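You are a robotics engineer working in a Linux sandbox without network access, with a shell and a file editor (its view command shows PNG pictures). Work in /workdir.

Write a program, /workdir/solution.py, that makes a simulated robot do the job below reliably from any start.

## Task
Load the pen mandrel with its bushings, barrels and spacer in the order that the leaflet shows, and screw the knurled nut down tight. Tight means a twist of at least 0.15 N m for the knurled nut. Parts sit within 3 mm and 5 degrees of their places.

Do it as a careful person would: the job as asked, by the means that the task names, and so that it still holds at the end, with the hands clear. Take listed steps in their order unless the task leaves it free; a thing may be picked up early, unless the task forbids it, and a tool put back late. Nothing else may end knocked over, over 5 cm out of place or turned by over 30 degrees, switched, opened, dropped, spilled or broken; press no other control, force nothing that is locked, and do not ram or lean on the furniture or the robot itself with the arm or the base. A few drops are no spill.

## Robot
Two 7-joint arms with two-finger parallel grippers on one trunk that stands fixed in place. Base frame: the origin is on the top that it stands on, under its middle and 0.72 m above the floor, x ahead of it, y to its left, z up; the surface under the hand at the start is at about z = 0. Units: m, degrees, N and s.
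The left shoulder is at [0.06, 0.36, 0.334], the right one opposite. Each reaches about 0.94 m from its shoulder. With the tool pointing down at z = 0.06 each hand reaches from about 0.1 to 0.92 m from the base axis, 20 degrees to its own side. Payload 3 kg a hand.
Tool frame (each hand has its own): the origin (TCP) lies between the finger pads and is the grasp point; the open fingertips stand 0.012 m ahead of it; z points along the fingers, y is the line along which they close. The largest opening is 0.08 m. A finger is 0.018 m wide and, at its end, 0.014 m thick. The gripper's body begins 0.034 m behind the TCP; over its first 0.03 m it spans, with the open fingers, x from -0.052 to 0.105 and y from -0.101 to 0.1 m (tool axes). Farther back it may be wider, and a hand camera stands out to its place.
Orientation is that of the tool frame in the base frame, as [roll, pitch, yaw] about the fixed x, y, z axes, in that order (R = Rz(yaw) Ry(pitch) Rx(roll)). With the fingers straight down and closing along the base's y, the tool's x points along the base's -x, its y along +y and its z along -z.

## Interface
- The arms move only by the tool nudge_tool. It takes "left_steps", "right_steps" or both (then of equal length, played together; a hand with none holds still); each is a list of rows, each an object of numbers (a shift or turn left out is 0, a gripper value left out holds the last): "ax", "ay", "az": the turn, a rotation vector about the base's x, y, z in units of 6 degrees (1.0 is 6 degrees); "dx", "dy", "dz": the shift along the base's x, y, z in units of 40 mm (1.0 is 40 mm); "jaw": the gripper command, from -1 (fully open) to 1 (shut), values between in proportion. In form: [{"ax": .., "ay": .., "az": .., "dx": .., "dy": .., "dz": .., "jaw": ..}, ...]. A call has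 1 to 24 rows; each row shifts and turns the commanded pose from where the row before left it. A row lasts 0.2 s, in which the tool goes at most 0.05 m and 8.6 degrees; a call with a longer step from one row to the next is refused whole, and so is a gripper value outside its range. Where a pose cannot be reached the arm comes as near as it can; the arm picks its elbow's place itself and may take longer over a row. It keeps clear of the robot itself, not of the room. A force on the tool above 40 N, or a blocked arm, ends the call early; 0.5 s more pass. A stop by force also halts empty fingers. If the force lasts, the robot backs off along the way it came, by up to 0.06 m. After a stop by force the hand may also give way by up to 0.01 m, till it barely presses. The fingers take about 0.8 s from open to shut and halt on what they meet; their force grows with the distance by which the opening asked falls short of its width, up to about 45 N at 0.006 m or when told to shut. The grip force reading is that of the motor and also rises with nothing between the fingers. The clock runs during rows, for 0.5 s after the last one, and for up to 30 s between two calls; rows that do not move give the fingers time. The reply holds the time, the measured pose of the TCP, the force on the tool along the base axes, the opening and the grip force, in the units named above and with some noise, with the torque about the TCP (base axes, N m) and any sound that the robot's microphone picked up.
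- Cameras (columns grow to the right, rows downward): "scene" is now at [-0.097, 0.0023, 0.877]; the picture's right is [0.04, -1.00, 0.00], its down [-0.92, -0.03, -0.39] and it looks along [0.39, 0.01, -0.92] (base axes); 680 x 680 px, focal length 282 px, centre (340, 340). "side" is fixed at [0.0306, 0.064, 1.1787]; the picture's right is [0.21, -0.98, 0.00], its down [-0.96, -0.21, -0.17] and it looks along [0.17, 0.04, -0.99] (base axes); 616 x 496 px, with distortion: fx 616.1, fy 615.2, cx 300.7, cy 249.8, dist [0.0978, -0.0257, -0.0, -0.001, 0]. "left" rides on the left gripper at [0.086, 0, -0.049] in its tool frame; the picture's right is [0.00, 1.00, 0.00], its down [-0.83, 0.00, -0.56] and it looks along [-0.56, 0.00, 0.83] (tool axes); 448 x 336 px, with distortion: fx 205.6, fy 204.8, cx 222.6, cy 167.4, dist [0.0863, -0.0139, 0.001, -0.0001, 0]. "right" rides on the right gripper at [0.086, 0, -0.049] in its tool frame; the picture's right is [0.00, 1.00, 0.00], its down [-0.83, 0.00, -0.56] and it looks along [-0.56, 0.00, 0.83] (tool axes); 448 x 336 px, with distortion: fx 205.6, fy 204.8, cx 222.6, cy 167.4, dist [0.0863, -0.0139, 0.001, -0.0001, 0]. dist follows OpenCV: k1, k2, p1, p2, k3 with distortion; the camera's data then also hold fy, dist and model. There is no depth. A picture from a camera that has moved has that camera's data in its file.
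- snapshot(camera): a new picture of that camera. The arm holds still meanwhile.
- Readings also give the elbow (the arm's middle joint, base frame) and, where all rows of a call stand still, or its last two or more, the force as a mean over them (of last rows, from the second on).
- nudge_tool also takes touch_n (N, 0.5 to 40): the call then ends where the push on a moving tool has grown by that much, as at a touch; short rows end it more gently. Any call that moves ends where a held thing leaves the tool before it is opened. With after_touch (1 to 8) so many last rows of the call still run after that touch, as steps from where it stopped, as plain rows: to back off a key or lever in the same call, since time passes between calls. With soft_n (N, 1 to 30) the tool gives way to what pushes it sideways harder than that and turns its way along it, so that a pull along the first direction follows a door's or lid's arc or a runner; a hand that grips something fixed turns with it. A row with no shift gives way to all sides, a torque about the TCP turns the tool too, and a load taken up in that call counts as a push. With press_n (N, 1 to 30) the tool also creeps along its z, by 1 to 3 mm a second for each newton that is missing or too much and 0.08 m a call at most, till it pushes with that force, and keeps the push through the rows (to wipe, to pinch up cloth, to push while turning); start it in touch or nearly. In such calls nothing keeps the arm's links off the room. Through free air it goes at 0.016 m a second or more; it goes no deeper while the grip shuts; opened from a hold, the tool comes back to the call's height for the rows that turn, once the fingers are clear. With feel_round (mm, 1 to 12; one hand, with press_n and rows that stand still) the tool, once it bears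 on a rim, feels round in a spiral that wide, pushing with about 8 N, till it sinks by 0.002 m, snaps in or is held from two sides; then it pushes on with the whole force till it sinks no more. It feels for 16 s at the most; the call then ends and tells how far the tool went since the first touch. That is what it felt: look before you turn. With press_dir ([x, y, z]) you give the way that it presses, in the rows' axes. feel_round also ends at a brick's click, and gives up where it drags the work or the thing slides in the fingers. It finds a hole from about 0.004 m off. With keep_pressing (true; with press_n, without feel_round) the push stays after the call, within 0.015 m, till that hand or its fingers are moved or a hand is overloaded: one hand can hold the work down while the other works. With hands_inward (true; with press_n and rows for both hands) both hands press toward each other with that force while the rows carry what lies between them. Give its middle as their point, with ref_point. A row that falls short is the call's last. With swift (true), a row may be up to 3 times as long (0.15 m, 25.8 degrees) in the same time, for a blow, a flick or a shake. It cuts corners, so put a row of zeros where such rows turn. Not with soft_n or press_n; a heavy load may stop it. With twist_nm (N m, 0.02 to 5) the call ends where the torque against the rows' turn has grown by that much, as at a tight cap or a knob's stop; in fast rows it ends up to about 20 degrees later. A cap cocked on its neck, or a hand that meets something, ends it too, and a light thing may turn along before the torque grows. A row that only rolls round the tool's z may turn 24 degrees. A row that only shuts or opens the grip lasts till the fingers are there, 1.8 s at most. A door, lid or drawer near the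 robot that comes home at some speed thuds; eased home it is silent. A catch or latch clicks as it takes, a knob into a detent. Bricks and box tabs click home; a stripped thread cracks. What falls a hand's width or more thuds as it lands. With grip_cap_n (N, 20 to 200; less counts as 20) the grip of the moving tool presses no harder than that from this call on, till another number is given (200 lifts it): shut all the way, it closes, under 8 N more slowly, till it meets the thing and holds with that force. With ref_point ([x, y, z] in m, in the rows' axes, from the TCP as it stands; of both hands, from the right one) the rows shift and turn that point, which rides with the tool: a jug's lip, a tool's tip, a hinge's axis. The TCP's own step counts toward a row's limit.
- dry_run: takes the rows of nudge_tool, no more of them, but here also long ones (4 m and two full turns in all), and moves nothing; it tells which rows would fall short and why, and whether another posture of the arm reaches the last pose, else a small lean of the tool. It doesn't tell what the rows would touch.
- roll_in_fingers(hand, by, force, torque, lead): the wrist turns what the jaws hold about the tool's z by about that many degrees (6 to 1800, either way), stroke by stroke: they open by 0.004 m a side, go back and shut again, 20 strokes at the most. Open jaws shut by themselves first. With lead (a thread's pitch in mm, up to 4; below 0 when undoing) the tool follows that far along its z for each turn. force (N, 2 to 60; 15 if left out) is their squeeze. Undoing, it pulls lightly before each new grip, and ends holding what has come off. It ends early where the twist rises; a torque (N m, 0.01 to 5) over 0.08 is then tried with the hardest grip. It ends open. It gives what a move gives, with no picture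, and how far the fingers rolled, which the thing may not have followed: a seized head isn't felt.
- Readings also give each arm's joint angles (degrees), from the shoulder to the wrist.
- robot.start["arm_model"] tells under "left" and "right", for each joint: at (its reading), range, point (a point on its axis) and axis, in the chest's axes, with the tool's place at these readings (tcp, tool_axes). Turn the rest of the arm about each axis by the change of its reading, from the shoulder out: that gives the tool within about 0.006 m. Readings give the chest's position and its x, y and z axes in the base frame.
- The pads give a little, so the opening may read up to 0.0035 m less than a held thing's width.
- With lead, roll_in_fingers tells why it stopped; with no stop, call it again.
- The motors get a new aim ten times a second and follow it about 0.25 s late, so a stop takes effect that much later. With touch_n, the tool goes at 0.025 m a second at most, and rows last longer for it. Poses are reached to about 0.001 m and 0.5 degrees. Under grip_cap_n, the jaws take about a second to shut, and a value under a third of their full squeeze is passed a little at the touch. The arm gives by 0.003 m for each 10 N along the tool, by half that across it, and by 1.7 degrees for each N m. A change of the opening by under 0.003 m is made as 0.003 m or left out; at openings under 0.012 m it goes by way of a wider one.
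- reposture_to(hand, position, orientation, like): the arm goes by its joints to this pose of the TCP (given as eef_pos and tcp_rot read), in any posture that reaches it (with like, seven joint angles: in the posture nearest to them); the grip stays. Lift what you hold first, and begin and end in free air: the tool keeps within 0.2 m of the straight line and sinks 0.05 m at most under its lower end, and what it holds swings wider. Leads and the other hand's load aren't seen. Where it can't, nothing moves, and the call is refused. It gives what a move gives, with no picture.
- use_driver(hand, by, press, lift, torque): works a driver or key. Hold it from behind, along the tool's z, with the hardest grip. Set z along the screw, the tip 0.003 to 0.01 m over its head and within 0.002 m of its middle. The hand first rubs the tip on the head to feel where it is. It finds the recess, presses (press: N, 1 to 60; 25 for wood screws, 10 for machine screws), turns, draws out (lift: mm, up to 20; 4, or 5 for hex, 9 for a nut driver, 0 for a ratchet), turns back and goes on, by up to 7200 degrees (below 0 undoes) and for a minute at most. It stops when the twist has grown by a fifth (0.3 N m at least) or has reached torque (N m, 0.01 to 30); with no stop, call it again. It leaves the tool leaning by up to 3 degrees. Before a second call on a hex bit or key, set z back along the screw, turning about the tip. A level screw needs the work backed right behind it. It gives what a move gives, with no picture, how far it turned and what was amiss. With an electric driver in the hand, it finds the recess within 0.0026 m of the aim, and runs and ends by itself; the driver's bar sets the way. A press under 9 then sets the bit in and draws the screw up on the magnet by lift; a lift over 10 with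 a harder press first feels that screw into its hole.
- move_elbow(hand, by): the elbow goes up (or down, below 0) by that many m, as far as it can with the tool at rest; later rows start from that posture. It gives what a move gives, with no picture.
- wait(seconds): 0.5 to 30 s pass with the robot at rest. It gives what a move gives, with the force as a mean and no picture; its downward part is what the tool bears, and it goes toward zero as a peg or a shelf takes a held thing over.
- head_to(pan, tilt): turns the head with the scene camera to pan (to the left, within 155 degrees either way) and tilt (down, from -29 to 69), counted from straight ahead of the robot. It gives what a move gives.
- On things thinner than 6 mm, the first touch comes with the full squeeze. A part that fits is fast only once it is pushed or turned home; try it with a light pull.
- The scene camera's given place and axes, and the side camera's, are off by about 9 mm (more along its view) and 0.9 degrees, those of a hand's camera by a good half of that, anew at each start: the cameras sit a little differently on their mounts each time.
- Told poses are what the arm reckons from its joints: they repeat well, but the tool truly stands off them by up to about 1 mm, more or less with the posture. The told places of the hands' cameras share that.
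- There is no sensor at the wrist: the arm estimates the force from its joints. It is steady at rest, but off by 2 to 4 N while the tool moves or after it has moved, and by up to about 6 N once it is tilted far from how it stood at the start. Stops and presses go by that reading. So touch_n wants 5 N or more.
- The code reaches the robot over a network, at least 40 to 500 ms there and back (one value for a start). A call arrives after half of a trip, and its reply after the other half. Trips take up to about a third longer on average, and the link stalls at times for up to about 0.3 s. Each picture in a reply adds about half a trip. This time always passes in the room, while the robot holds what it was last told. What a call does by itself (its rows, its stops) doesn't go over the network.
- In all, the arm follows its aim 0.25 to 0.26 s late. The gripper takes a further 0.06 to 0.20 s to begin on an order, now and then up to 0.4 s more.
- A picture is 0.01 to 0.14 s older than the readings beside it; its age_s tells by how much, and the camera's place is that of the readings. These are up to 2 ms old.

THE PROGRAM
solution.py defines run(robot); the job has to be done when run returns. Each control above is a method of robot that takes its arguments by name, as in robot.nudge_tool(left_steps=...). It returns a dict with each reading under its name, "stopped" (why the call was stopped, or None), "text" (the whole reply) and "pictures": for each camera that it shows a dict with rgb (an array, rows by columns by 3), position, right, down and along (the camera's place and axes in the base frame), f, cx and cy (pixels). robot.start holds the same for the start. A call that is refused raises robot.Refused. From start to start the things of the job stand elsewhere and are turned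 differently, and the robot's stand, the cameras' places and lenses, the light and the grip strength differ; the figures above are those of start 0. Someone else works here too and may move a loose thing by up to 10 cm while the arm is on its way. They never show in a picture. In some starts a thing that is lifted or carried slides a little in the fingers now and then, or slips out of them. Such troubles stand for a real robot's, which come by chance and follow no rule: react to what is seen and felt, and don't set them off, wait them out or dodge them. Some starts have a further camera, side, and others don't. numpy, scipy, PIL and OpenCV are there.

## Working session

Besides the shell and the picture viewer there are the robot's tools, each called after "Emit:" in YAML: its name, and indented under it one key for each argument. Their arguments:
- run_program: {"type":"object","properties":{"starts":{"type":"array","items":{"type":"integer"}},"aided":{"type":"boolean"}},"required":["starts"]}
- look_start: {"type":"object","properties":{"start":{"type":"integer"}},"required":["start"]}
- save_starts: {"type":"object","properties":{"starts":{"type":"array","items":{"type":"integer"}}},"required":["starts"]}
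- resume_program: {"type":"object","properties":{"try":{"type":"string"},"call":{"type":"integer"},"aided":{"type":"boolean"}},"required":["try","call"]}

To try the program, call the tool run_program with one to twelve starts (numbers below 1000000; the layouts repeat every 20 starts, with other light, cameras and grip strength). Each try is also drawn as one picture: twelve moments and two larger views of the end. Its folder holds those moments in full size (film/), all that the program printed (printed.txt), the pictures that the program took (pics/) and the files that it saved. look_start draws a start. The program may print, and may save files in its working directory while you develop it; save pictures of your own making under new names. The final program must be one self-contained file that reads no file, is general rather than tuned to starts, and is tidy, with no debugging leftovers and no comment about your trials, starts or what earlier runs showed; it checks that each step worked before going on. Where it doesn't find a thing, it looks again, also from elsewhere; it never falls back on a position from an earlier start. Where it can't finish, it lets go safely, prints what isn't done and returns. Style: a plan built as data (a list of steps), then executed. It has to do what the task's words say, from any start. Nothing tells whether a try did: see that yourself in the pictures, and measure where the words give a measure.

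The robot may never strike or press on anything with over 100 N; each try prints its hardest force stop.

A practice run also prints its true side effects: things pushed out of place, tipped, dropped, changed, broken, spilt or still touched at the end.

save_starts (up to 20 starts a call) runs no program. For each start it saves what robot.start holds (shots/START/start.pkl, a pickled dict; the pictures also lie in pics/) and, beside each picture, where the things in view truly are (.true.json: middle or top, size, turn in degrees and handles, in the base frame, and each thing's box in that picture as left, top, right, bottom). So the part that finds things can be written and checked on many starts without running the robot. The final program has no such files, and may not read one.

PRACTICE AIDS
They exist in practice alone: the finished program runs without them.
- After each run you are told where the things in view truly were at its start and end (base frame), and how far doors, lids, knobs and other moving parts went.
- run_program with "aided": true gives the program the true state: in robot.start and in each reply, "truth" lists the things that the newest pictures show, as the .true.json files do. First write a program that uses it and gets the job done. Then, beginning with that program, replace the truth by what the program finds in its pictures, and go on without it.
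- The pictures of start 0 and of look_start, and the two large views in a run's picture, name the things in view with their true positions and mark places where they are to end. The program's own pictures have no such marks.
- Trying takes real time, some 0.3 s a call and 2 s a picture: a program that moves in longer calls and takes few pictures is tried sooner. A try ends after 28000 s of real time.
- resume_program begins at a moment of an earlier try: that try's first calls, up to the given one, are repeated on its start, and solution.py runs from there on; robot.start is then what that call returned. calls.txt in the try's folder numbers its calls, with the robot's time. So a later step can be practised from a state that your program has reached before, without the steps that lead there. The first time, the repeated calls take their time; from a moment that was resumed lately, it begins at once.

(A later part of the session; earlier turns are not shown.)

```bash
cd /workdir; cat src/40_arm.py src/45_grasps.py
```

```text
# ------------------------------------------------------------------------------------------
# The arms
# ------------------------------------------------------------------------------------------

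EMPTY_PACE, CARRYING_PACE = 0.04, 0.022     # metres a row


class Trouble(Exception):
    """A step did not work."""


class Link:
    """The line to the robot; it keeps the newest readings."""

    def __init__(self, robot):
        self.robot, self.readings = robot, robot.start

    def call(self, control, **arguments):
        try:
            reply = getattr(self.robot, control)(**arguments)
        except self.robot.Refused as refusal:
            raise Trouble(f"{control} was refused: {refusal}") from refusal
        if "left_eef_pos" in reply:
            self.readings = reply
        return reply


def rows_along(positions, attitudes):
    """Rows for nudge_tool that lead from the first place and attitude through the others, and the
    attitude at their end. The robot drops very small steps, so they are whole tenths of a mm and a degree."""
    rows, reached = [], Rotation.from_matrix(attitudes[0])
    for shift, attitude in zip(np.diff(positions.round(4), axis=0), Rotation.from_matrix(attitudes[1:])):
        step = (attitude * reached.inv()).as_rotvec(degrees=True).round(1)
        reached = Rotation.from_rotvec(step, degrees=True) * reached
        rows.append(dict(zip(("dx", "dy", "dz", "ax", "ay", "az"), np.r_[shift / 0.04, step / 6].tolist())))
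    return rows, reached.as_matrix()


class Arm:
    def __init__(self, link, side):
        self.link, self.side = link, side
        start = link.readings
        self.chain = Chain(start["arm_model"][side], np.array(start["chest position"]))
        self.camera_place = (start["pictures"][side]["position"] - self.position) @ self.axes
        self.camera_axes = self.axes.T @ camera_axes(start["pictures"][side])
        self.mount = np.zeros(6)        # how the camera truly sits off its told place
        self.bench = None               # the bench's colour in its camera
        self.last_yaw = 0.0             # keeps count of whole turns
        self.aim = self.position, self.axes
        self.pace = EMPTY_PACE
        self.trail = []                 # the way back to the parking place
        self.held_back = False          # whether its last move fell short
        mirror = self.chain.mirror
        self.parking = np.array([0.38, 0.50 * mirror, 0.38, 24 * mirror, 0])
        self.parked = np.array([-24, -38, 0, 147, 0, 71, 0], float)
        self.midway = np.array([0.33, 0.05 * mirror, TRAVEL_HEIGHT, -49 * mirror, 0])    # where detours lead
        way = between(self.parking, self.midway, np.linspace(0, 1, 12), self.chain.shoulder)
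        self.midway_posture = self.chain.track(self.parked, way)[0][-1]

    def reading(self, name):
        return np.array(self.link.readings[f"{self.side}_{name}"], float)

    @property
    def position(self):
        return self.reading("eef_pos")

    @property
    def axes(self):
        return Rotation.from_euler("xyz", self.reading("tcp_rot"), degrees=True).as_matrix()

    @property
    def joints(self):
        return self.reading("joint angles")

    @property
    def opening(self):
        return float(self.reading("gripper_width"))

    @property
    def twist(self):
        """The torque on the tool about the upright, anticlockwise from above."""
        return self.reading("torque")[2]

    @property
    def pose(self):
        return self.as_pose(self.position, self.axes)

    def as_pose(self, position, axes):
        x, y, z = axes.T
        yaw = self.last_yaw + wrap(np.degrees(np.arctan2(-y[0], y[1])) - self.last_yaw)
        return np.r_[position, yaw, np.degrees(np.arctan2(x[2], -z[2]))]

    def gaps_along(self, way, obstacles):
        """The arm's clearance all along a way that leads straight from here through these poses."""
        poses = [between(start, goal, np.linspace(0, 1, 17)[1:]) for start, goal in zip([self.pose, *way], way)]
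        postures = self.chain.track(self.joints, np.concatenate(poses))[0]
        return clearance(*self.chain.spheres(postures, self.opening), obstacles)

    def look(self):
        return View(self.link.call("snapshot", camera=self.side)["pictures"][self.side], self)

    def control(self, name, **arguments):
        """A control that moves this arm by itself."""
        reply = self.link.call(name, hand=self.side, **arguments)
        self.aim = self.position, self.axes
        return reply

    def play(self, positions, attitudes, **options):
        """Lead the tool through places and attitudes, a row each; tells why it was stopped, if it was."""
        for first in range(0, len(positions), 22):
            places, axes = positions[first:first + 22], attitudes[first:first + 22]
            rows, reached = rows_along(np.vstack([self.aim[0], places]), np.concatenate([self.aim[1][None], axes]))
            stopped = self.link.call("nudge_tool", **{f"{self.side}_steps": rows + [{}]}, **options)["stopped"]
            self.last_yaw = self.pose[3]
            askew = np.degrees(Rotation.from_matrix(self.axes @ reached.T).magnitude())
            self.held_back = not stopped and (np.linalg.norm(self.position - places[-1]) > 0.006 or askew > 3)
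            if stopped or self.held_back:
                self.aim = self.position, self.axes
                return stopped or "it fell short"
            self.aim = places[-1], reached
        return None

    def try_move(self, goal, pivot=None, pace=None, **options):
        start, pace = self.as_pose(*self.aim), pace or self.pace
        fine = between(start, goal, np.linspace(0, 1, 21), pivot)
        length = np.linalg.norm(np.diff(fine[:, :3], axis=0), axis=1).max() * 20
        count = int(max(length / pace, np.linalg.norm(fine[-1, 3:] - fine[0, 3:]) / 7)) + 1
        poses = between(start, goal, np.arange(1, count + 1) / count, pivot)
        return self.play(poses[:, :3], tool_axes(poses), **options)

    def move(self, goal, pivot=None, pace=None, **options):
        stopped = self.try_move(goal, pivot, pace, **options)
        if stopped:
            raise Trouble(f"the {self.side} hand did not get where it was sent: {stopped}")

    def shift(self, steps, **options):
        """Shift the tool from its aim by these steps, a row each."""
        return self.play(self.aim[0] + np.cumsum(steps, axis=0), np.tile(self.aim[1], (len(steps), 1, 1)), **options)

    def sink(self, by, pace=0.01, **options):
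        """Straight down, or up for a value below 0."""
        count, line = int(abs(by) / pace) + 1, self.aim[0][:2]
        stopped = self.shift([-by / count * UP] * count, **options)
        if stopped and "touch_n" in options:        # a touch leaves the aim on the line
            self.aim = np.r_[line, self.aim[0][2]], self.aim[1]
        return stopped

    def set_opening(self, opening):
        for _ in range(3):
            if not self.link.call("nudge_tool", **{f"{self.side}_steps": [{"jaw": float(1 - opening / 0.04)}]})["stopped"]:
                return
            self.aim = self.position, self.axes

    def swivel(self, posture):
        """Change the posture in small steps, so that the tool hardly stirs."""
        start, (position, axes) = self.joints, self.aim
        place = dict(position=position.tolist(),
                     orientation=Rotation.from_matrix(axes).as_euler("xyz", degrees=True).tolist())
        count = int(np.ceil((np.abs(posture - start).max() - 4) / 25))
        for step in range(1, count + 1):
            like = start + (posture - start) * step / count
            self.held_back = True
            stopped = self.control("reposture_to", like=like.tolist(), **place)["stopped"]
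            if stopped:
                raise Trouble(f"the {self.side} arm could not change its posture: {stopped}")
            self.aim, self.held_back = (position, axes), False

    def travel(self, hover, posture):
        """Across to a hover pose, swinging round the shoulder, and into a posture."""
        self.trail.append([self.pose, self.joints, None])
        self.move(hover, self.chain.shoulder)
        if np.linalg.norm(self.position - hover[:3]) > 0.002:
            self.aim = self.position, self.axes
        self.trail[-1][2] = self.joints
        self.swivel(posture)

    def retrace(self):
        """Undo the last travel."""
        pose, posture, arrival = self.trail[-1]
        if arrival is not None:
            with suppress(Trouble):
                self.swivel(arrival)
        self.move(pose, self.chain.shoulder)
        self.trail.pop()
        self.swivel(posture)


# ------------------------------------------------------------------------------------------
# Grasps
# ------------------------------------------------------------------------------------------

def lowest_tcp(tilt):
    """The height of the TCP over a surface at which the fingertips just clear it."""
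    return FINGERTIP * np.cos(np.radians(tilt)) + 0.009 * np.abs(np.sin(np.radians(tilt))) + 0.0015


@dataclass
class Grasps:
    """Ways to take a part that is this wide between the pads: the hand's poses, the tilt at which each
    would put it down or on the rod, and whether it is fit for the rod."""
    span: float
    opening: float
    poses: np.ndarray
    merits: np.ndarray
    tilts: np.ndarray
    for_rod: np.ndarray


CRAMPED_TILTS = np.arange(-45, 66, 5.0)
MERE_MOVE = -35         # the merit of a grasp that leaves a fallen part lying


def combinations(*choices):
    return [values.ravel() for values in np.meshgrid(*choices)]


def grasps_at(part, span, opening, places, yaw, tilt, merits, put, for_rod):
    """The grasps at these places, with the fingertips clear of the floor and the palm clear of the part."""
    heights = np.maximum(places[:, 2], part.floor + lowest_tcp(tilt) + 0.004 * (part.floor > 0.01))
    poses, palm = np.c_[places[:, :2], heights, yaw, tilt], gripper_spheres(opening, 1)[6:28]
    centres = poses[:, None, :3] + palm[:, :3] @ np.swapaxes(tool_axes(poses), -1, -2)
    clear = (distance(centres, [part.obstacle]) - palm[:, 3]).min(1) > 0.002
    return Grasps(span, opening, poses[clear], (merits - 0.12 * np.abs(tilt))[clear], put[clear], for_rod[clear])


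def side_grasps(part, cramped):
    """Grasps across a part's bore at any tilt, and many more for a cramped place. On a fallen part,
    those that can stand it up again are preferred."""
    kind, lying = part.kind, part.lean == 90
    if lying or kind.square:
        faces = part.yaw + np.arange(-540, 541, 180 if lying else 90)
        skews = np.arange(-32, 33, 8) if cramped else (0, -12, 12)
    else:
        faces, skews = np.arange(-360, 360, 7.5 if cramped else 10.0), (0,)
    leeway = kind.height / 2 if lying else 0.012 if kind.square else 0.007      # how far off its middle it still holds
    face, skew, tilt, aside = combinations(faces, skews, CRAMPED_TILTS if cramped else np.arange(-40, 61, 10.0),
                                           np.linspace(-1, 1, 7 if kind.square else 5) if cramped else (0,))

    lean = part.lean * (np.cos(np.radians(face - part.yaw)) if lying else 1)
    choices = np.stack([tilt - lean + turns * (360 if kind.hub else 180) for turns in (-1, 0, 1)])
    limited = np.clip(choices, np.minimum(tilt, -40 if kind.square else -30), np.maximum(tilt, 50))
    best = np.abs(choices - limited).argmin(0)[None]
    upright, put = np.take_along_axis(choices, best, 0)[0], np.take_along_axis(limited, best, 0)[0]
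    useful = (np.abs(upright - put) <= 11) | ((part.lean == 180) & (np.abs(put - tilt) >= 80))

    offset, lift = aside * leeway, kind.square * (kind.height / 2 - 0.008)
    if lying and kind.square:       # a barrel is stood up by the end that is to be its top
        top = np.sign(tilt - put)
        offset, lift = offset if cramped else 0.010 * top * useful, 0
        useful &= offset * top > 0.005
        aside = np.maximum(np.abs(offset) - 0.010, 0) / (leeway - 0.010)
    for_rod = useful & (np.abs(upright - put) < 1) & (np.abs(skew) < 20) & (np.abs(put) < 55) & (np.abs(aside) < 0.7)
    if kind.hub:
        for_rod &= (tilt == 0) & (aside == 0)
    return grasps_at(part, kind.width, kind.width * (1.32 if kind.square else 1) + 0.012,
                     part.centre + heading(face) * offset[:, None] + lift * UP, face + skew, tilt,
                     -0.3 * np.abs(skew) - 14 * aside ** 2 + MERE_MOVE * ~useful, np.where(useful, put, tilt), for_rod)


def end_grasps(part):
    """Grasps on the ends of a fallen part, to move it from where its sides can't be got at."""
    kind = part.kind
    face, skew, tilt, aside = combinations(part.yaw + np.arange(-450, 451, 180), np.arange(-30, 31, 7.5), CRAMPED_TILTS,
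                                           np.linspace(-1, 1, 5))
    return grasps_at(part, kind.height, np.hypot(kind.height, kind.width) + 0.008,
                     part.centre + heading(face) * aside[:, None] * kind.width / 2, face + skew, tilt,
                     -0.3 * np.abs(skew) - 14 * aside ** 2 + MERE_MOVE, tilt, np.zeros(len(tilt), bool))


def grasps_on(part):
    """Sets of grasps on a part, the plainest first."""
    yield side_grasps(part, cramped=False)
    yield side_grasps(part, cramped=True)
    if part.lean == 90:
        yield end_grasps(part)


@dataclass
class Take:
    """How a part is to be taken, and at which tilt it then goes on the rod or the bench."""
    part: Part
    arm: Arm
    reach: Reach
    span: float
    opening: float
    tilt: float
    for_rod: bool


class Hold:
    """A part as it sits in an arm's fingers: its centre and axes in the tool frame."""

    def __init__(self, arm, part):
        self.arm, self.kind, self.span = arm, part.kind, arm.opening
        self.centre = (part.centre - arm.position) @ arm.axes * [1, 0, 1]
        self.axes = arm.axes.T @ part.axes
        if part.kind.square or part.lean == 90:
            flat = np.abs(self.axes[1]).argmax()    # the pads bring one of its axes into line
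            line = self.axes[:, flat] * np.sign(self.axes[1, flat])
            self.axes = Rotation.align_vectors([[0, 1, 0]], [line])[0].as_matrix() @ self.axes

    @property
    def lost(self):
        return self.arm.opening < min(self.kind.width, self.kind.height) / 2

    @property
    def tip(self):
        """The middle of the part's lower end."""
        return self.arm.position + self.arm.axes @ (self.centre - self.axes[:, 2] * self.kind.height / 2)

    def resting(self, spot, yaw, tilt):
        """The hand's pose at which the part touches the bench at this spot."""
        pose = np.array([*spot, yaw, tilt])
        centre, axes = tool_axes(pose) @ self.centre, tool_axes(pose) @ self.axes
        pose[:2] -= centre[:2]
        pose[2] = max(self.kind.underside(axes[:, 2]) - centre[2], lowest_tcp(tilt) - 0.0005)
        return pose

    def let_fall(self, pose):
        """The part as it would come to rest on the bench from this pose of the hand."""
        centre, axes = pose[:3] + tool_axes(pose) @ self.centre, tool_axes(pose) @ self.axes
        lean = 90 * round(np.degrees(np.arccos(np.clip(axes[2, 2], -1, 1))) / 90)
        ahead = axes[:, 2 if lean == 90 else 0]
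        centre[2] = (self.kind.width if lean == 90 else self.kind.height) / 2
        return Part(self.kind, centre, np.degrees(np.arctan2(ahead[1], ahead[0])), lean * (lean == 90 or self.kind.hub > 0))

    def check(self):
        """Feel whether the part is still there, and look how far it has slid down in the fingers."""
        if self.lost:
            raise Trouble(f"the {self.kind.name} has slipped out")
        view = self.arm.look().study([], self.arm.bench)
        slides = np.arange(9) * 0.001
        centres = view.tcp + view.tool @ self.centre - np.outer(slides, UP)
        scores = likeness(self.kind, centres, np.tile(view.tool @ self.axes, (9, 1, 1)), [view], 0.0007) - 15 * slides
        if scores.max() > scores[:2].max() + 0.1:
            self.centre = (centres[scores.argmax()] - view.tcp) @ view.tool
```

```bash
cd /workdir; sed -n 1,330p src/50_job.py
```

```text
# ------------------------------------------------------------------------------------------
# The job
# ------------------------------------------------------------------------------------------

ORDER = (STEEL, WALNUT, BRASS, MAPLE, STEEL, SPACER, NUT)       # as the leaflet shows it
LOWEST_AT_ROD = 0.160                                           # lower down, the rod meets the palm
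NEAR_LOOKS = ((0.15, 0.0), (0.35, 0.0), (0.35, 0.25), (0.18, 0.20))     # on the left, and mirrored
FAR_LOOKS = ((0.30, 0.45), (0.52, 0.42), (0.52, 0.20), (0.0, 0.16), (0.30, 0.65), (0.08, 0.58))
NUT_START = ROD_TOP - 0.002                                     # where the nut meets the thread
NUT_GRIP = 0.195                                                # the pads cover the nut all its way down
STROKE = -35.0 * np.arange(1, 8)                                # the stops of one stroke on the nut
TIGHT = 0.15                                                    # N m
OUTLINE_CONTRAST = 0.13                                         # a part shows more, the bare rod less
PECKS = [(0, 0)] + [(radius * np.cos(angle), radius * np.sin(angle)) for radius, count in ((0.0013, 6), (0.0026, 12))
                    for angle in np.arange(count) * 2 * np.pi / count]


class Job:
    def __init__(self, robot):
        self.link = Link(robot)
        self.arms = [Arm(self.link, "left"), Arm(self.link, "right")]
        self.loader = None      # the arm that works at the rod
        self.at_rod = False     # whether a part has been brought over the rod and may be on it
        self.foot = None        # [x, y, yaw] of the mandrel
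        self.leaflet = None     # [x, y, yaw] of the leaflet's lower edge
        self.parts = []         # the loose parts
        self.loaded = []        # the kinds on the rod, from below
        self.held = None        # the part in the fingers
        self.views = []         # the views from which the cameras were calibrated
        self.aimed = None       # the arm and the pose of the reach under way
        self.failed = []        # the reaches that did not work

    # -- getting about ---------------------------------------------------------------------

    @property
    def rod(self):
        return self.foot * [1, 1, 0]

    @property
    def seat(self):
        return COLLAR_TOP + sum(kind.height for kind in self.loaded)

    def other(self, arm):
        return self.arms[arm is self.arms[0]]

    def facing(self, arm, points):
        outward = points[..., :2] - arm.chain.shoulder[:2]
        return np.degrees(np.arctan2(outward[..., 1], outward[..., 0]))

    def mandrel(self, loaded):
        """The foot, the rod and the parts on it, as obstacles."""
        axes, seat = turn(UP, self.foot[2]), COLLAR_TOP
        shapes = [box(self.rod + FOOT[2] / 2 * UP, FOOT, axes), capsule(self.rod, self.rod + (COLLAR_TOP - 0.008) * UP, 0.009),
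                  capsule(self.rod, self.rod + (ROD_TOP - 0.003) * UP, 0.004)]
        for kind in loaded:
            shapes.append(box(self.rod + (seat + kind.height / 2) * UP, [kind.width, kind.width, kind.height], axes))
            seat += kind.height
        return shapes

    def room(self, arm):
        """What this arm must keep clear of, but for the mandrel and the parts; the other arm is parked."""
        other = self.other(arm)
        return (CAMERA_POST + WALL_AND_SHELF + arm.chain.stand() + other.chain.stand()
                + other.chain.body(other.parked) + [leaflet_obstacle(self.leaflet)])

    def obstacles(self, arm, but=None, loaded=None):
        parts = [part.obstacle for part in self.parts if part is not but]
        return self.room(arm) + self.mandrel(loaded or self.loaded) + parts

    def plan(self, arm, poses, merits, opening, obstacles, detour=True):
        """The best reach of an arm to one of these poses, directly or by a detour."""
        twist = np.abs(poses[:, 3] - self.facing(arm, poses))
        merits = merits - 0.01 * twist
        for failed_arm, pose in self.failed:
            merits = merits - 12 * (failed_arm is arm) * (np.abs(poses - pose) < [0.02, 0.02, 0.02, 25, 15]).all(1)
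        usable = np.flatnonzero(twist < 205)
        poses, obstacles = poses[usable], obstacles + self.arms[0].chain.keep_out() + self.arms[1].chain.keep_out()
        task = (poses, *ways_down(poses, gripper_spheres(opening, arm.chain.mirror), obstacles), merits[usable], opening, obstacles)
        reaches = find_reaches(arm.chain, arm.joints, arm.pose, *task)[:1]
        if detour and not (reaches and reaches[0].merit > -10):
            reaches += [replace(reach, merit=reach.merit - 3, detour=True)
                        for reach in find_reaches(arm.chain, arm.midway_posture, arm.midway, *task)]
        best = max(reaches, key=lambda reach: reach.merit, default=None)
        return best and replace(best, choice=usable[best.choice])

    def go(self, arm, reach):
        """Bring an arm to a reach's hover pose, with the other arm out of the way."""
        self.park(self.other(arm))
        if reach.detour:
            self.withdraw(arm, arm.midway, arm.midway_posture)
        self.aimed = arm, reach.pose
        arm.travel(reach.hover, reach.posture)
        if np.abs(arm.joints - reach.posture).max() > 15:
            raise Trouble(f"the {arm.side} arm did not take the planned posture")

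    def check_way(self, arm, way, obstacles):
        if arm.gaps_along(way, obstacles).min() < 0:
            raise Trouble(f"the {arm.side} hand's way is not free")

    def rise(self, arm):
        """Bring a hand up from wherever it has stopped: straight off the rod, else by the freest slant.
        Where the robot holds it back from itself, it gives way towards the open."""
        for _ in range(4):
            pose = arm.pose
            if np.linalg.norm((pose[:3] - self.rod)[:2]) < 0.03 and pose[2] < TRAVEL_HEIGHT - 0.015:
                goals = [hover_over(pose)]
            else:
                way = (arm.midway - pose) * [1, 1, 0, 0, 0]
                goals = hovers_over(pose) + arm.held_back * way * 0.03 / max(np.linalg.norm(way), 0.03)
            obstacles = self.obstacles(arm)
            if not arm.try_move(max(goals, key=lambda goal: np.minimum(arm.gaps_along([goal], obstacles), 0.01).sum())):
                return
        raise Trouble(f"the {arm.side} hand is stuck")

    def withdraw(self, arm, pose, posture):
        """Bring an arm to a pose in the open, if need be by the way that it came."""
        while arm.trail and not self.plan(arm, pose[None], 0, arm.opening, self.obstacles(arm), detour=False):
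            arm.retrace()
        arm.travel(pose, posture)

    def park(self, arm):
        if arm.trail:
            self.withdraw(arm, arm.parking, arm.parked)
            arm.trail.clear()

    def park_both(self):
        for arm in self.arms:
            arm.travel(arm.parking, arm.parked)
            arm.trail.clear()

    # -- finding things --------------------------------------------------------------------

    def find_mandrel(self):
        for pan, tilt in ((0, 65), (20, 60), (-20, 60)):
            self.link.call("head_to", pan=pan, tilt=tilt)
            view = View(self.link.call("snapshot", camera="scene")["pictures"]["scene"])
            self.foot, self.leaflet = find_foot(view), find_leaflet([view])
            if self.foot is not None and self.leaflet is not None:
                self.loader = min(self.arms, key=lambda arm: abs(np.linalg.norm((self.rod - arm.chain.shoulder)[:2]) - 0.48))
                return
        raise Trouble("the mandrel or the leaflet is not to be seen")

    def calibrate(self):
        """See the foot from several sides with each hand; this gives the cameras' mounts and the rod's place."""
        self.views = []
        for arm in (self.other(self.loader), self.loader):
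            facing, views = self.facing(arm, self.rod), []
            for side, opening in ((-110, 0.08), (-20, 0.05), (70, 0.03), (160, 0.05)):
                poses = np.array([[*(self.rod + heading(facing) * out)[:2], TRAVEL_HEIGHT, facing + side + off, tilt]
                                  for out in (0, 0.04, 0.08) for off in range(-30, 31, 10) for tilt in (0, 10)])
                merits = (-100 * np.linalg.norm(poses[:, :2] - self.rod[:2], axis=1)
                          - 0.1 * np.abs(poses[:, 3] - facing - side) - 0.2 * poses[:, 4])
                reach = self.plan(arm, poses, merits, 0.08, grown(self.obstacles(arm), 0.015))
                if reach:
                    self.go(arm, reach)
                    arm.set_opening(opening)
                    views.append(arm.look())
            self.fit_mount(arm, views)
            views += self.scan(arm, NEAR_LOOKS)
            self.fit_mount(arm, views)
            self.views += [(arm, view) for view in views]

    def fit_mount(self, arm, views):
        """Fit an arm's camera to its views, and take the places of the foot and the leaflet from them."""
        fit = fit_camera(views, self.foot) if views else None
        if fit is None:
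            raise Trouble(f"the {arm.side} hand's camera does not show the mandrel's foot well")
        arm.mount, self.foot = fit
        views = [view.remount(arm.mount) for view in views] + [view for _, view in self.views]
        leaflet = find_leaflet(views, self.leaflet, (0.006, 0.008, 2), (8, 13, 5))
        self.leaflet = self.leaflet if leaflet is None else leaflet

    def study(self, arm, view, more=()):
        arm.bench = view.study(self.room(arm) + self.mandrel(self.loaded) + list(more), arm.bench).bench
        return view

    def look(self, arm):
        return self.study(arm, arm.look())

    def scan(self, arm, points):
        """Views of these points on the bench, mirrored to the arm's side, as far as it can give them."""
        views = []
        for x, y in points:
            poses = np.array([[x, y * arm.chain.mirror, 0, yaw, tilt]
                              for yaw in range(-240, 241, 30) for tilt in (30, 20, 10, 0)], float)
            camera, along = tool_axes(poses) @ arm.camera_place, tool_axes(poses) @ arm.camera_axes[:, 2]
            poses[:, :3] += along * ((TRAVEL_HEIGHT + camera[:, 2:]) / along[:, 2:]) - camera
            reach = self.plan(arm, poses, 0.1 * poses[:, 4], 0.08, self.obstacles(arm))
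            if reach:
                self.go(arm, reach)
                arm.set_opening(0.08)
                views.append(self.look(arm))
        return views

    def missing(self):
        """The kinds of the loose parts whose places are not known."""
        return list((Counter(ORDER[len(self.loaded):]) - Counter(part.kind for part in self.parts)).elements())

    def update(self, views):
        """Bring the list of loose parts up to date with these views."""
        self.parts = find_parts(views, grid([0.27, 0], [0.40, 0.75], 0.002, 0.01), ORDER[len(self.loaded):], self.parts)

    def look_closer(self, sightings):
        """Seek what is missing close beside the known parts, and on the mandrel's foot."""
        for on_foot in (False, True):
            if self.missing():
                for arm, view in sightings:
                    view.study(self.room(arm) + self.mandrel(self.loaded)[on_foot:] + [part.obstacle for part in self.parts], arm.bench)
                points = grid(self.rod, FOOT[:2] / 2, 0.002, FOOT[2] + 0.01) if on_foot else grid([0.27, 0], [0.40, 0.75], 0.002, 0.01)
                self.parts += find_parts([view for _, view in sightings], points, self.missing(), [])
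        for arm, view in sightings:
            self.study(arm, view)

    def find_all(self):
        self.update([self.study(arm, view) for arm, view in self.views])
        self.look_closer(self.views)
        self.seek(lambda: not self.missing())

    def seek(self, found):
        """Look over the bench, ever farther afield, till what is sought is found."""
        sightings = []
        first = self.aimed[0] if self.aimed else self.loader
        for arm, points in ((first, NEAR_LOOKS), (self.other(first), NEAR_LOOKS), (self.other(first), FAR_LOOKS), (first, FAR_LOOKS)):
            if found():
                return
            sightings += [(arm, view) for view in self.scan(arm, points)]
            self.update([view for _, view in sightings])
            self.look_closer(sightings)
        if not found():
            raise Trouble(f"not to be seen: {', '.join(kind.name for kind in self.missing())}")

    def inspect(self, part):
        """Look at a part afresh, with each hand."""
        x, y = part.centre[:2]
        views = [view for arm in self.arms for view in self.scan(arm, [(x, y * arm.chain.mirror)])]
        self.parts.remove(part)
        self.update(views)

    def follow(self, part, views):
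        """The part as these views show it, if the last of them shows that it is still there."""
        self.update(views if fit_part(part, views[-1:], 0.006).score > LEAST_SCORE else views[-1:])
        for seen in self.parts:
            if seen.kind is part.kind and seen.lean == part.lean and np.linalg.norm(seen.centre - part.centre) < 0.007:
                if part.lean != 90 or abs(wrap(seen.yaw - part.yaw, 360 if part.kind.hub else 180)) < 30:
                    return seen
        raise Trouble(f"the {part.kind.name} is not as it was last seen")

    # -- handling parts --------------------------------------------------------------------

    def best_take(self, part, for_rod, loaded=None):
        """The best way for either hand to take a part, if there is one; the rod is loaded as it is or as told."""
        best = None
        for grasps in grasps_on(part):
            for arm in (self.loader, self.other(self.loader)):
                fit = grasps.for_rod & for_rod & (arm is self.loader)
                merits = grasps.merits - 12 * (for_rod & ~fit) - 3 * (arm is not self.loader)
                if best is None or best.reach.merit < merits.max():
                    reach = self.plan(arm, grasps.poses, merits, grasps.opening, self.obstacles(arm, part, loaded))
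                    if reach and (best is None or reach.merit > best.reach.merit):
                        best = Take(part, arm, reach, grasps.span, grasps.opening, grasps.tilts[reach.choice], fit[reach.choice])
            if best and best.reach.merit > -16 - 10 * for_rod:
                break
        return best

    def pick(self, take):
        """Take a part, looking at it on the way down, and lift it."""
        part, arm, reach, opening = take.part, take.arm, take.reach, take.opening
        self.go(arm, reach)
        arm.set_opening(opening)
        pose, views = reach.pose.copy(), []
        for gap in (0.09, 0.035, 0):
            views.append(self.look(arm))
            seen = self.follow(part, views)
            pose[:2] += (seen.centre - part.centre)[:2]
            pose[3] += wrap(seen.yaw - part.yaw, 90) if part.kind.square or part.lean == 90 else 0
            part = seen
            halt = reach.above(pose, max(2 * part.centre[2] - part.floor - pose[2], 0) + gap) if gap else pose
            self.check_way(arm, [halt, pose], self.obstacles(arm, part))
            guard = dict(touch_n=12) if reach.clearance < 0.012 or not gap else {}
            arm.move(halt, pace=None if gap else 0.01, **guard)
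        arm.set_opening(0)
        self.parts.remove(part)
        if abs(arm.opening - take.span + 0.001) > (0.008 if part.lean == 90 and not take.for_rod else 0.002):
            arm.set_opening(opening)
            raise Trouble(f"what the fingers shut on is not the {part.kind.name}")
        self.held, arm.pace = Hold(arm, part), CARRYING_PACE
        arm.move(reach.above(pose, TRAVEL_HEIGHT - pose[2]))

    def free_spots(self, arm):
        """Places on the bench with much room round them, from which the loading hand can take a part."""
        spots = grid([0.29, self.rod[1] / 2], [0.16, 0.3], 0.02).reshape(-1, 3)
        tall = self.room(self.loader) + self.mandrel(ORDER)
        gap = np.min([distance(spots + height * UP, tall) for height in (0.02, 0.06, 0.11, 0.2)], axis=0)
        gap = np.minimum(gap, distance(spots + 0.01 * UP, [part.obstacle for part in self.parts]) * 1.8)
        merit = np.minimum(gap, 0.13) - 0.05 * np.linalg.norm(spots - self.rod, axis=1)
        for worker in {arm, self.loader}:
            off = np.abs(np.linalg.norm((spots - worker.chain.shoulder)[:, :2], axis=1) - 0.46)
            merit -= np.maximum(off - 0.08, 0) + 0.02 * off
        chosen = []
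        for _ in range(20):
            spot = spots[merit.argmax()]
            merit[np.linalg.norm(spots - spot, axis=1) < 0.045] = -np.inf
            poses = np.array([[*spot[:2], lowest_tcp(0), yaw, 0] for yaw in range(-240, 241, 20)])
            reach = self.plan(self.loader, poses, 0, 0.04, self.obstacles(self.loader, loaded=ORDER))
            chosen += [spot] if reach and reach.merit > -8 else []
            if len(chosen) == 4:
                break
        return chosen

    def choose_spot(self, tilt):
        """A free spot for what the hand holds and the reach to it, at this tilt or else at a smaller one.
        A part that will not stand upright there has to lie so that it is good to take again."""
        hold, arm = self.held, self.held.arm
        spots, yaws = self.free_spots(arm), np.arange(-330, 331, 15.0)
        poses = np.reshape([hold.resting(spot, yaw, tilt) for spot in spots for yaw in yaws], (-1, 5))
        merits, choices = -3.0 * np.repeat(np.arange(len(spots)), len(yaws)), []
        for _ in range(5):
            reach = self.plan(arm, poses, merits, hold.span + FINGER_ROOM, grown(self.obstacles(arm), 0.005))
            if reach is None:
                break
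            part = hold.let_fall(reach.pose)
            again = self.best_take(part, False) if part.lean else None
            choices.append((reach.merit + (again.reach.merit if again else -100), spots[reach.choice // len(yaws)], reach))
            if not part.lean or (again and again.reach.merit > -27):
                break
            merits = merits - 30 * (np.abs(wrap(poses[:, 3] - reach.pose[3])) < 35)
        if not choices and abs(tilt) > 15:
            return self.choose_spot(tilt - 8 * np.sign(tilt))
```

```bash
cd /workdir; sed -n 330,620p src/50_job.py; cat dev/log.py; cat dev/sum.py
```

```text
            return self.choose_spot(tilt - 8 * np.sign(tilt))
        if not choices:
            raise Trouble(f"there is no free spot for the {hold.kind.name}")
        return max(choices, key=lambda choice: choice[0])[1:]

    def put_down(self, tilt):
        """Put what the hand holds on a free spot, with the tool at this tilt."""
        hold, arm = self.held, self.held.arm
        spot, reach = self.choose_spot(tilt)
        self.go(arm, reach)
        arm.move(reach.above(reach.pose, 0.035))
        hold.check()
        pose = hold.resting(spot, *reach.pose[3:])
        arm.try_move(pose, pace=0.005, touch_n=8)
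        self.let_go()
        self.parts.append(hold.let_fall(pose))
        arm.move(reach.above(pose, 0.06), pace=0.02)
        views = [self.look(arm)]
        arm.move(reach.hover)
        self.update(views + [self.look(arm)])

    def let_go(self):
        self.held.arm.set_opening(self.held.span + FINGER_ROOM)
        self.held.arm.pace, self.held = EMPTY_PACE, None

    def make_room(self):
        """Move parts away from the rod that would be hard to take once it is loaded."""
        for kind in KINDS:
            stack = ORDER[:len(ORDER) - 1 - ORDER[::-1].index(kind)]
            near = [part for part in self.parts if part.kind is kind and np.linalg.norm((part.centre - self.rod)[:2]) < 0.11]
            for part in near[:1] if len(near) < 2 else near[1:]:
                later = self.best_take(part, False, stack)
                if later is None or later.reach.merit < -16:
                    now = self.best_take(part, False)
                    if now and (later is None or now.reach.merit > later.reach.merit + 4):
                        self.pick(now)
                        self.put_down(now.tilt)

    def fetch(self, kind):
        """Bring a part of this kind over the rod, upright in the loading hand."""
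        for _ in range(5):
            self.seek(lambda: any(part.kind is kind for part in self.parts))
            parts = [part for part in self.parts if part.kind is kind]
            takes = [self.best_take(part, True) for part in parts]
            if not any(takes):
                takes = [self.best_take(other, False) for other in self.parts if other not in parts
                         and any(np.linalg.norm(other.centre - part.centre) < 0.13 for part in parts)]
            if not any(takes):
                self.inspect(parts[0])
                raise Trouble(f"neither hand reaches the {kind.name}")
            take = max(filter(None, takes), key=lambda take: take.reach.merit)
            self.pick(take)
            if take.for_rod and self.carry_to_rod(take.tilt):
                return
            self.put_down(take.tilt)
        raise Trouble(f"the {kind.name} could not be brought within reach")

    # -- at the rod ------------------------------------------------------------------------

    def reach_for_rod(self, yaw_step, tilt=0, centre=(0, 0, 0)):
        """A reach that brings this point of the loading tool on to the rod, if there is one."""
        arm, yaws = self.loader, self.foot[2] + np.arange(-360, 361, yaw_step)
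        poses = np.array([[*self.rod[:2], LOWEST_AT_ROD, yaw, tilt] for yaw in yaws])
        poses[:, :2] -= (tool_axes(poses) @ centre)[:, :2]
        return self.plan(arm, poses, -0.03 * np.abs(yaws - self.facing(arm, self.rod)), 0.04, self.room(arm))

    def carry_to_rod(self, tilt):
        """Carry the held part over the rod, a barrel square with the foot; tells whether there was a way."""
        self.held.check()
        reach = self.reach_for_rod(90 if self.held.kind.square else 15, tilt, self.held.centre)
        if reach:
            self.at_rod = True
            self.go(self.loader, reach)
            self.held.check()
        return bool(reach)

    def aim_at_rod(self, target):
        """Bring the held part's lower end just over the rod's top, always from above, which takes up the joints' play."""
        for _ in range(4):
            miss = (target - self.held.tip) * [1, 1, 0]
            drop = self.held.tip[2] - (ROD_TOP + 0.004)
            if np.linalg.norm(miss) < 0.0003 and abs(drop) < 0.0015:
                break
            lift = max(0.010 - drop, 0.0)
            stopped = self.loader.shift([lift * UP] + [miss / 2] * 2 + [-(lift + drop) / 4 * UP] * 4, touch_n=12)
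            if stopped:
                raise Trouble(f"the {self.held.kind.name} did not get over the rod: {stopped}")

    def thread_on(self):
        """Feel the held part on to the rod."""
        for offset in PECKS:
            self.aim_at_rod(self.rod + turn(UP, self.loader.pose[3])[:, :2] @ offset)
            self.loader.sink(0.018, pace=0.002, touch_n=10)
            if self.held.tip[2] < ROD_TOP - 0.011:
                return
            self.held.check()
        raise Trouble(f"the {self.held.kind.name} does not go on to the rod")

    def is_on_rod(self, kind, height):
        """Look from the side, and in doubt from other sides, whether a part sits on the rod at this height."""
        arm, contrasts = self.loader, []
        yaws = self.facing(arm, self.rod) + np.arange(-195, 196, 15)
        level = max(height + kind.height / 2 + 0.05, 0.11)
        poses = np.array([[*(self.rod - 0.08 * heading(yaw))[:2], level, yaw, 0] for yaw in yaws])
        merits = -0.03 * np.abs(yaws - yaws.mean())
        for _ in range(3):
            reach = self.plan(arm, poses, merits, 0.08, self.obstacles(arm, loaded=self.loaded + [kind]))
            if reach is None:
                raise Trouble("there is no room to look at the rod")
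            merits = merits - 20 * (np.abs(wrap(yaws - reach.pose[3])) < 40)
            self.go(arm, reach)
            arm.set_opening(0.08)
            arm.move(reach.pose)
            contrasts.append(outline_on_rod(self.look(arm), kind, self.rod + height * UP))
            arm.move(reach.hover)
            if abs(np.mean(contrasts) - OUTLINE_CONTRAST) > 0.05:
                break
        return np.mean(contrasts) > OUTLINE_CONTRAST

    def load(self, kind):
        """Put a part on the rod, unless it has slid on to it already, and see that it has gone down to its seat."""
        arm = self.loader
        if not (self.at_rod and self.is_on_rod(kind, self.seat)):
            self.at_rod = False
            self.fetch(kind)
            self.thread_on()
            arm.sink(min(self.held.tip[2] - self.seat + 0.002, arm.position[2] - LOWEST_AT_ROD), pace=0.005, touch_n=12)
            self.let_go()
            arm.sink(arm.position[2] - TRAVEL_HEIGHT, pace=0.03)
            if not self.is_on_rod(kind, self.seat):
                raise Trouble(f"the {kind.name} is not in its seat")
        self.loaded.append(kind)
        self.at_rod = False

    # -- the nut ---------------------------------------------------------------------------

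    def wind_back(self, height):
        """Turn the loading hand back over the rod, till a stroke lies in the middle of its wrist's range."""
        arm = self.loader
        sense = np.sign(arm.chain.forward(arm.joints)[3][6, 2])
        yaw = arm.pose[3] + sense * (arm.chain.limits[6].mean() - arm.joints[6]) - STROKE[-1] / 2
        pose = np.r_[self.rod[:2], height, yaw, 0]
        self.check_way(arm, [pose], self.room(arm))
        arm.move(pose)

    def stroke(self):
        """Turn the gripped nut clockwise down the rod; gives the twist that was felt against it at each stop."""
        arm, twists = self.loader, []
        offset, yaw = arm.aim[0] - self.rod, arm.pose[3]
        self.check_way(arm, [arm.pose + [0, 0, 0, STROKE[-1], 0]], self.room(arm))
        for angle in STROKE:
            arm.move(np.r_[self.rod + turn(UP, angle) @ offset + PITCH * angle / 360 * UP, yaw + angle, 0])
            twists.append(arm.twist)
        return twists

    def start_nut(self):
        """Press the nut lightly on the rod, turn it, and try with a light pull whether the thread has caught."""
        arm = self.loader
        if self.at_rod and self.is_on_rod(NUT, NUT_START):
            return
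        self.at_rod = False
        self.fetch(NUT)
        self.wind_back(TRAVEL_HEIGHT)
        self.held.check()
        self.aim_at_rod(self.rod)
        arm.sink(0.018, pace=0.002, touch_n=8)
        arm.sink(0.001)
        self.stroke()
        height = arm.position[2]
        arm.sink(-0.004)
        if self.held.lost or arm.position[2] > height + 0.0015:
            raise Trouble("the nut has not caught the thread")
        arm.sink(0.003)
        self.let_go()
        arm.sink(arm.position[2] - TRAVEL_HEIGHT, pace=0.03)

    def tighten(self):
        """Run the nut down stroke by stroke under the hardest grip, till it is tight, and see that it is home.

        A single reading of the twist is rough, so each stop is averaged over the last four strokes."""
        arm, twists, idle = self.loader, [], []
        reach = self.reach_for_rod(15)
        if reach is None:
            raise Trouble("there is no way to the nut")
        self.go(arm, reach)
        arm.set_opening(NUT.width + FINGER_ROOM)
        self.wind_back(TRAVEL_HEIGHT)
        while len(twists) < 4 or np.mean(twists[-4:], axis=0).max() - np.mean(idle) < TIGHT:
            if len(twists) == 16:
                raise Trouble("the nut does not get tight")
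            self.wind_back(NUT_GRIP)
            idle.append(arm.twist)
            arm.set_opening(0)
            if abs(arm.opening - NUT.width + 0.001) > 0.002:
                raise Trouble("what the fingers shut on is not the nut")
            twists.append(self.stroke())
            arm.set_opening(NUT.width + FINGER_ROOM)
            idle.append(arm.twist)
        height = nut_height(arm.look().study([], arm.bench), self.rod)
        arm.sink(arm.position[2] - TRAVEL_HEIGHT, pace=0.03)
        if height is None or not -0.005 < height - self.seat < 0.002:
            raise Trouble("the nut is not down on the spacer")
        self.loaded.append(NUT)
        self.at_rod = False

    # -- troubles and the end --------------------------------------------------------------

    def recover(self):
        """Get the hands up and empty after a trouble, and look what has become of things."""
        arm = self.aimed[0] if self.aimed else None
        if arm is None:
            return
        self.link.call("wait", seconds=2)
        if self.held and self.held.lost:
            self.let_go()
        elif not self.held:
            self.failed.append(self.aimed)
            if arm.reading("finger_force") > 5:
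                arm.set_opening(min(arm.opening + 0.014, 0.08))
        self.rise(arm)
        if self.held:
            self.put_down(arm.pose[4])
        elif arm.bench is not None:
            self.update([self.look(arm)])

    def clear_away(self):
        for arm in self.arms:
            self.park(arm)

    def give_up(self):
        """Put down what is held, at worst right below the hand, and take the hands away."""
        with suppress(Exception):
            self.recover()
        with suppress(Exception):
            if self.held:
                arm = self.held.arm
                arm.sink(arm.position[2] - FINGERTIP, touch_n=8)
                self.let_go()
                arm.sink(arm.position[2] - TRAVEL_HEIGHT)
            self.clear_away()


@dataclass(frozen=True)
class Step:
    title: str
    action: object
    arguments: tuple = ()
    attempts: int = 4


PLAN = [
    Step("park the arms", Job.park_both),
    Step("find the mandrel and the leaflet", Job.find_mandrel),
    Step("calibrate the hands' cameras", Job.calibrate),
    Step("find the parts", Job.find_all),
    Step("make room round the rod", Job.make_room, attempts=30),
    *[Step(f"load the {kind.name}", Job.load, (kind,), attempts=30) for kind in ORDER[:-1]],
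    Step("start the nut on the thread", Job.start_nut, attempts=30),
    Step("screw the nut down tight", Job.tighten, attempts=3),
    Step("take the hands clear", Job.clear_away),
]


def carry_out(job, step):
    """Try a step till it has worked; tells whether it did."""
    for attempt in range(step.attempts):
        try:
            if attempt:
                job.recover()
            step.action(job, *step.arguments)
            return True
        except Exception as trouble:
            print(f"Could not {step.title}: {trouble}.")
    return False


def run(robot):
    job = Job(robot)
    for index, step in enumerate(PLAN):
        if not carry_out(job, step):
            job.give_up()
            print("Not done:", "; ".join(step.title for step in PLAN[index:]) + ".")
            return
    print("The mandrel is loaded and the nut is tight.")


# ---- development wrapper -------------------------------------------------------------------
import time, pickle, sys, os
np.set_printoptions(precision=4,suppress=True,linewidth=200)
DEV=dict(views=[],n=0,t0=time.time(),out=None)
import builtins
def print(*a):
    builtins.print(*a,file=DEV['out'],flush=True)
def _things(r):
    t=r.get('truth') or []
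    return t['things'] if isinstance(t,dict) else t
def _short(r):
    return ' | '.join(l for l in r['text'].split('\n') if not l.startswith(('left','right','chest','head','clock','truth')))[:500]
_call=Link.call
def call(self,control,**a):
    r=_call(self,control,**a); h=a.get('hand') or ('left' if 'left_steps' in a else 'right'); DEV['n']+=1; DEV['last']=r
    if control not in('snapshot','dry_run'):
        f=sys._getframe(1); who=[]
        while f and len(who)<9: who.append(f.f_code.co_name); f=f.f_back
        who=[w for w in who if w in Job.__dict__][:1]
        print('  %3d'%DEV['n'],control[:4],h[0],*who,*['%s=%s'%(k,v) for k,v in a.items() if k in('touch_n','press_n','twist_nm','by')],np.round(np.array(r[h+'_eef_pos'])*1e3,1).tolist(),r[h+'_tcp_rot'],'F',r[h+'_contact_force'],'Tz',r[h+'_torque'][2],'w',r[h+'_gripper_width'],'t',r['clock'],_short(r))
    return r
Link.call=call
_look=Arm.look
def look(self):
    v=_look(self); v.truth=_things(DEV['last']); f=sys._getframe(1); job=DEV['job']
    pic=DEV['last']['pictures'][self.side]
    DEV['views'].append(dict(n=DEV['n'],who=f.f_code.co_name,side=self.side,pic={k:x for k,x in pic.items() if k!='rgb'},png=cv2.imencode('.png',pic['rgb'])[1],tcp=v.tcp,opening=v.opening,camera_place=self.camera_place,camera_axes=self.camera_axes,mount=self.mount.copy(),truth=v.truth,
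        held=job.held and job.held.kind.name,loaded=[k.name for k in job.loaded],joints={a.side:a.joints for a in job.arms},foot=job.foot,leaflet=job.leaflet))
    if job.held and v.truth:
        t=[x for x in v.truth if job.held.kind.name in x['name'] and np.linalg.norm(np.array(x['centre'])-v.tcp)<.05]
        if t: print('      HELD',t[0]['centre'],t[0]['yaw'],t[0]['tilt'],'off model mm',np.round((np.array(t[0]['centre'])-v.tcp)@v.tool*1e3-job.held.centre*1e3,1))
    return v
Arm.look=look
_init=Job.__init__
def init(self,robot): _init(self,robot); DEV['job']=self
Job.__init__=init
_plan=Job.plan
def plan(self,arm,poses,*a,**k):
    t=time.time(); r=_plan(self,arm,poses,*a,**k)
    print('      plan',arm.side,sys._getframe(1).f_code.co_name,len(poses),r and (r.pose.round(3).tolist(),'gap %.0f merit %.0f'%(r.clearance*1e3,r.merit)),'%.1fs'%(time.time()-t)); return r
Job.plan=plan
_carry=carry_out
import traceback
def _traced(f):
    def g(*a):
        try: return f(*a)
        except Trouble: raise
        except Exception: print('BUG',traceback.format_exc()); raise
    return g
Job.recover=_traced(Job.recover)
def carry_out(job,step):
    print('STEP',step.title); return _carry(job,replace(step,action=_traced(step.action)))
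_update=Job.update
def update(self,views):
    _update(self,views); t=getattr(views[-1],'truth',None) if views else None; bad=[]
    for p in self.parts:
        c=[np.linalg.norm(np.array(x['centre'])-p.centre) for x in t or [] if p.kind.name in x['name']]
        if not c or min(c)>.003 or p.lean: bad.append('%s %s lean %d s %.2f%s'%(p.kind.name.split()[-2:][0],(p.centre*1e3).round().astype(int).tolist(),p.lean,p.score,' OFF %.0f'%(min(c)*1e3) if c and min(c)>.003 else '' if c else ' ?'))
    bad=[b for b in bad if not b.endswith('?') or 'lean 0' not in b]
    if bad or self.missing(): print('      PARTS',bad,'missing',[k.name for k in self.missing()])
Job.update=update
_cw=Job.check_way
def check_way(self,arm,way,obs):
    g=arm.gaps_along(way,obs)
    if g.min()<0: print('   WAY',np.array(way),(g*1e3).round(),[(p.kind.name,p.centre) for p in self.parts])
    return _cw(self,arm,way,obs)
Job.check_way=check_way
_stroke=Job.stroke
def stroke(self):
    t=_stroke(self); print('   twists',np.array(t),self.loader.reading('finger_force'),self.loader.joints); return t
Job.stroke=stroke
_outline=outline_on_rod
def outline_on_rod(*a):
    r=_outline(*a); print('   outline %.2f'%r); return r
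_nh=nut_height
def nut_height(*a):
    r=_nh(*a); print('   nut height',r); return r
_chk=Hold.check
def check(self):
    c=self.centre.copy(); _chk(self)
    if np.abs(c-self.centre).max()>1e-4: print('   SLID',(self.centre-c)*1e3)
Hold.check=check
_trv=Arm.travel
def travel(self,hover,posture):
    _trv(self,hover,posture)
    if np.abs(self.joints-posture).max()>6: print('   POSTURE',posture.round(),self.joints.round())
Arm.travel=travel
_run=run
def run(robot):
    DEV.update(views=[],n=0,t0=time.time(),out=open('log.txt','w'))
    try: _run(robot)
    finally:
        pickle.dump(dict(views=DEV['views'],start={k:v for k,v in robot.start.items() if k not in('pictures',)}),open('views.pkl','wb')); print('real s',int(time.time()-DEV['t0']))
        builtins.print(open('log.txt').read().split('\n')[-3][:200])
import sys,re
"""sum.py run [from to] : compact listing"""
name=sys.argv[1]; lo,hi=(int(sys.argv[2]),int(sys.argv[3])) if len(sys.argv)>3 else (0,10**9); full=len(sys.argv)>4
n=0
import os
for l in open([f for f in (f'/workdir/runs/{name}/log.txt',f'/workdir/runs/{name}/printed.txt') if os.path.exists(f)][0]):
    l=l.rstrip(); m=re.match(r' +(\d+) (\w+) (\w) (\w+)',l)
    if m: n=int(m.group(1))
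    if not lo<=n<=hi or not l.strip(' \t.'): continue
    if not full and (l.startswith('STEP') or 'outline' in l and float(l.split()[1])>.2 or 'held thing left' in l and not m): continue
    l=re.sub(r' F \[[^]]*\] Tz \S+','',l) if not os.environ.get('F') else l
    l=l.replace('the force on the tool changed by as much as was asked','TOUCH').replace('the held thing left the tool','SLIP').replace('did not get where it was sent','...'); l=re.sub(r'stopped in row (\d+) \(\w+ hand\):',r'row \1',l)
    l=re.sub(r' ?\|? ?stops so far: \d+(, the hardest at \d+ N)?','',l).replace('; the commanded pose is now the measured one','')
    if m:
        tail=re.sub(r'.* t [\d.]+','',l).strip()
        if full or (tail and tail!='heard: thud' and not ('TOUCH' in tail and re.search('load|start_nut|put_down',l))): print(l[:200])
    elif 'HELD' in l:
        if full or max(abs(float(x)) for x in re.findall(r'-?[\d.]+',l.split('mm')[1]))>1.5: print(n,l.strip())
    elif 'PARTS' in l:
        if full or 'OFF' in l: print(n,l.strip()[:200])
    elif 'twists' in l and not full: pass
    elif l.strip().startswith('plan'):
        if (full and 'free_spots' not in l) or not re.search('calibrate|scan|withdraw|free_spots|is_on_rod|best_take|reach_for|choose_spot',l): print(n,l.strip()[5:].replace("'",''))
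    elif not l.startswith("CHECKP"): print(n,l[:200])
```

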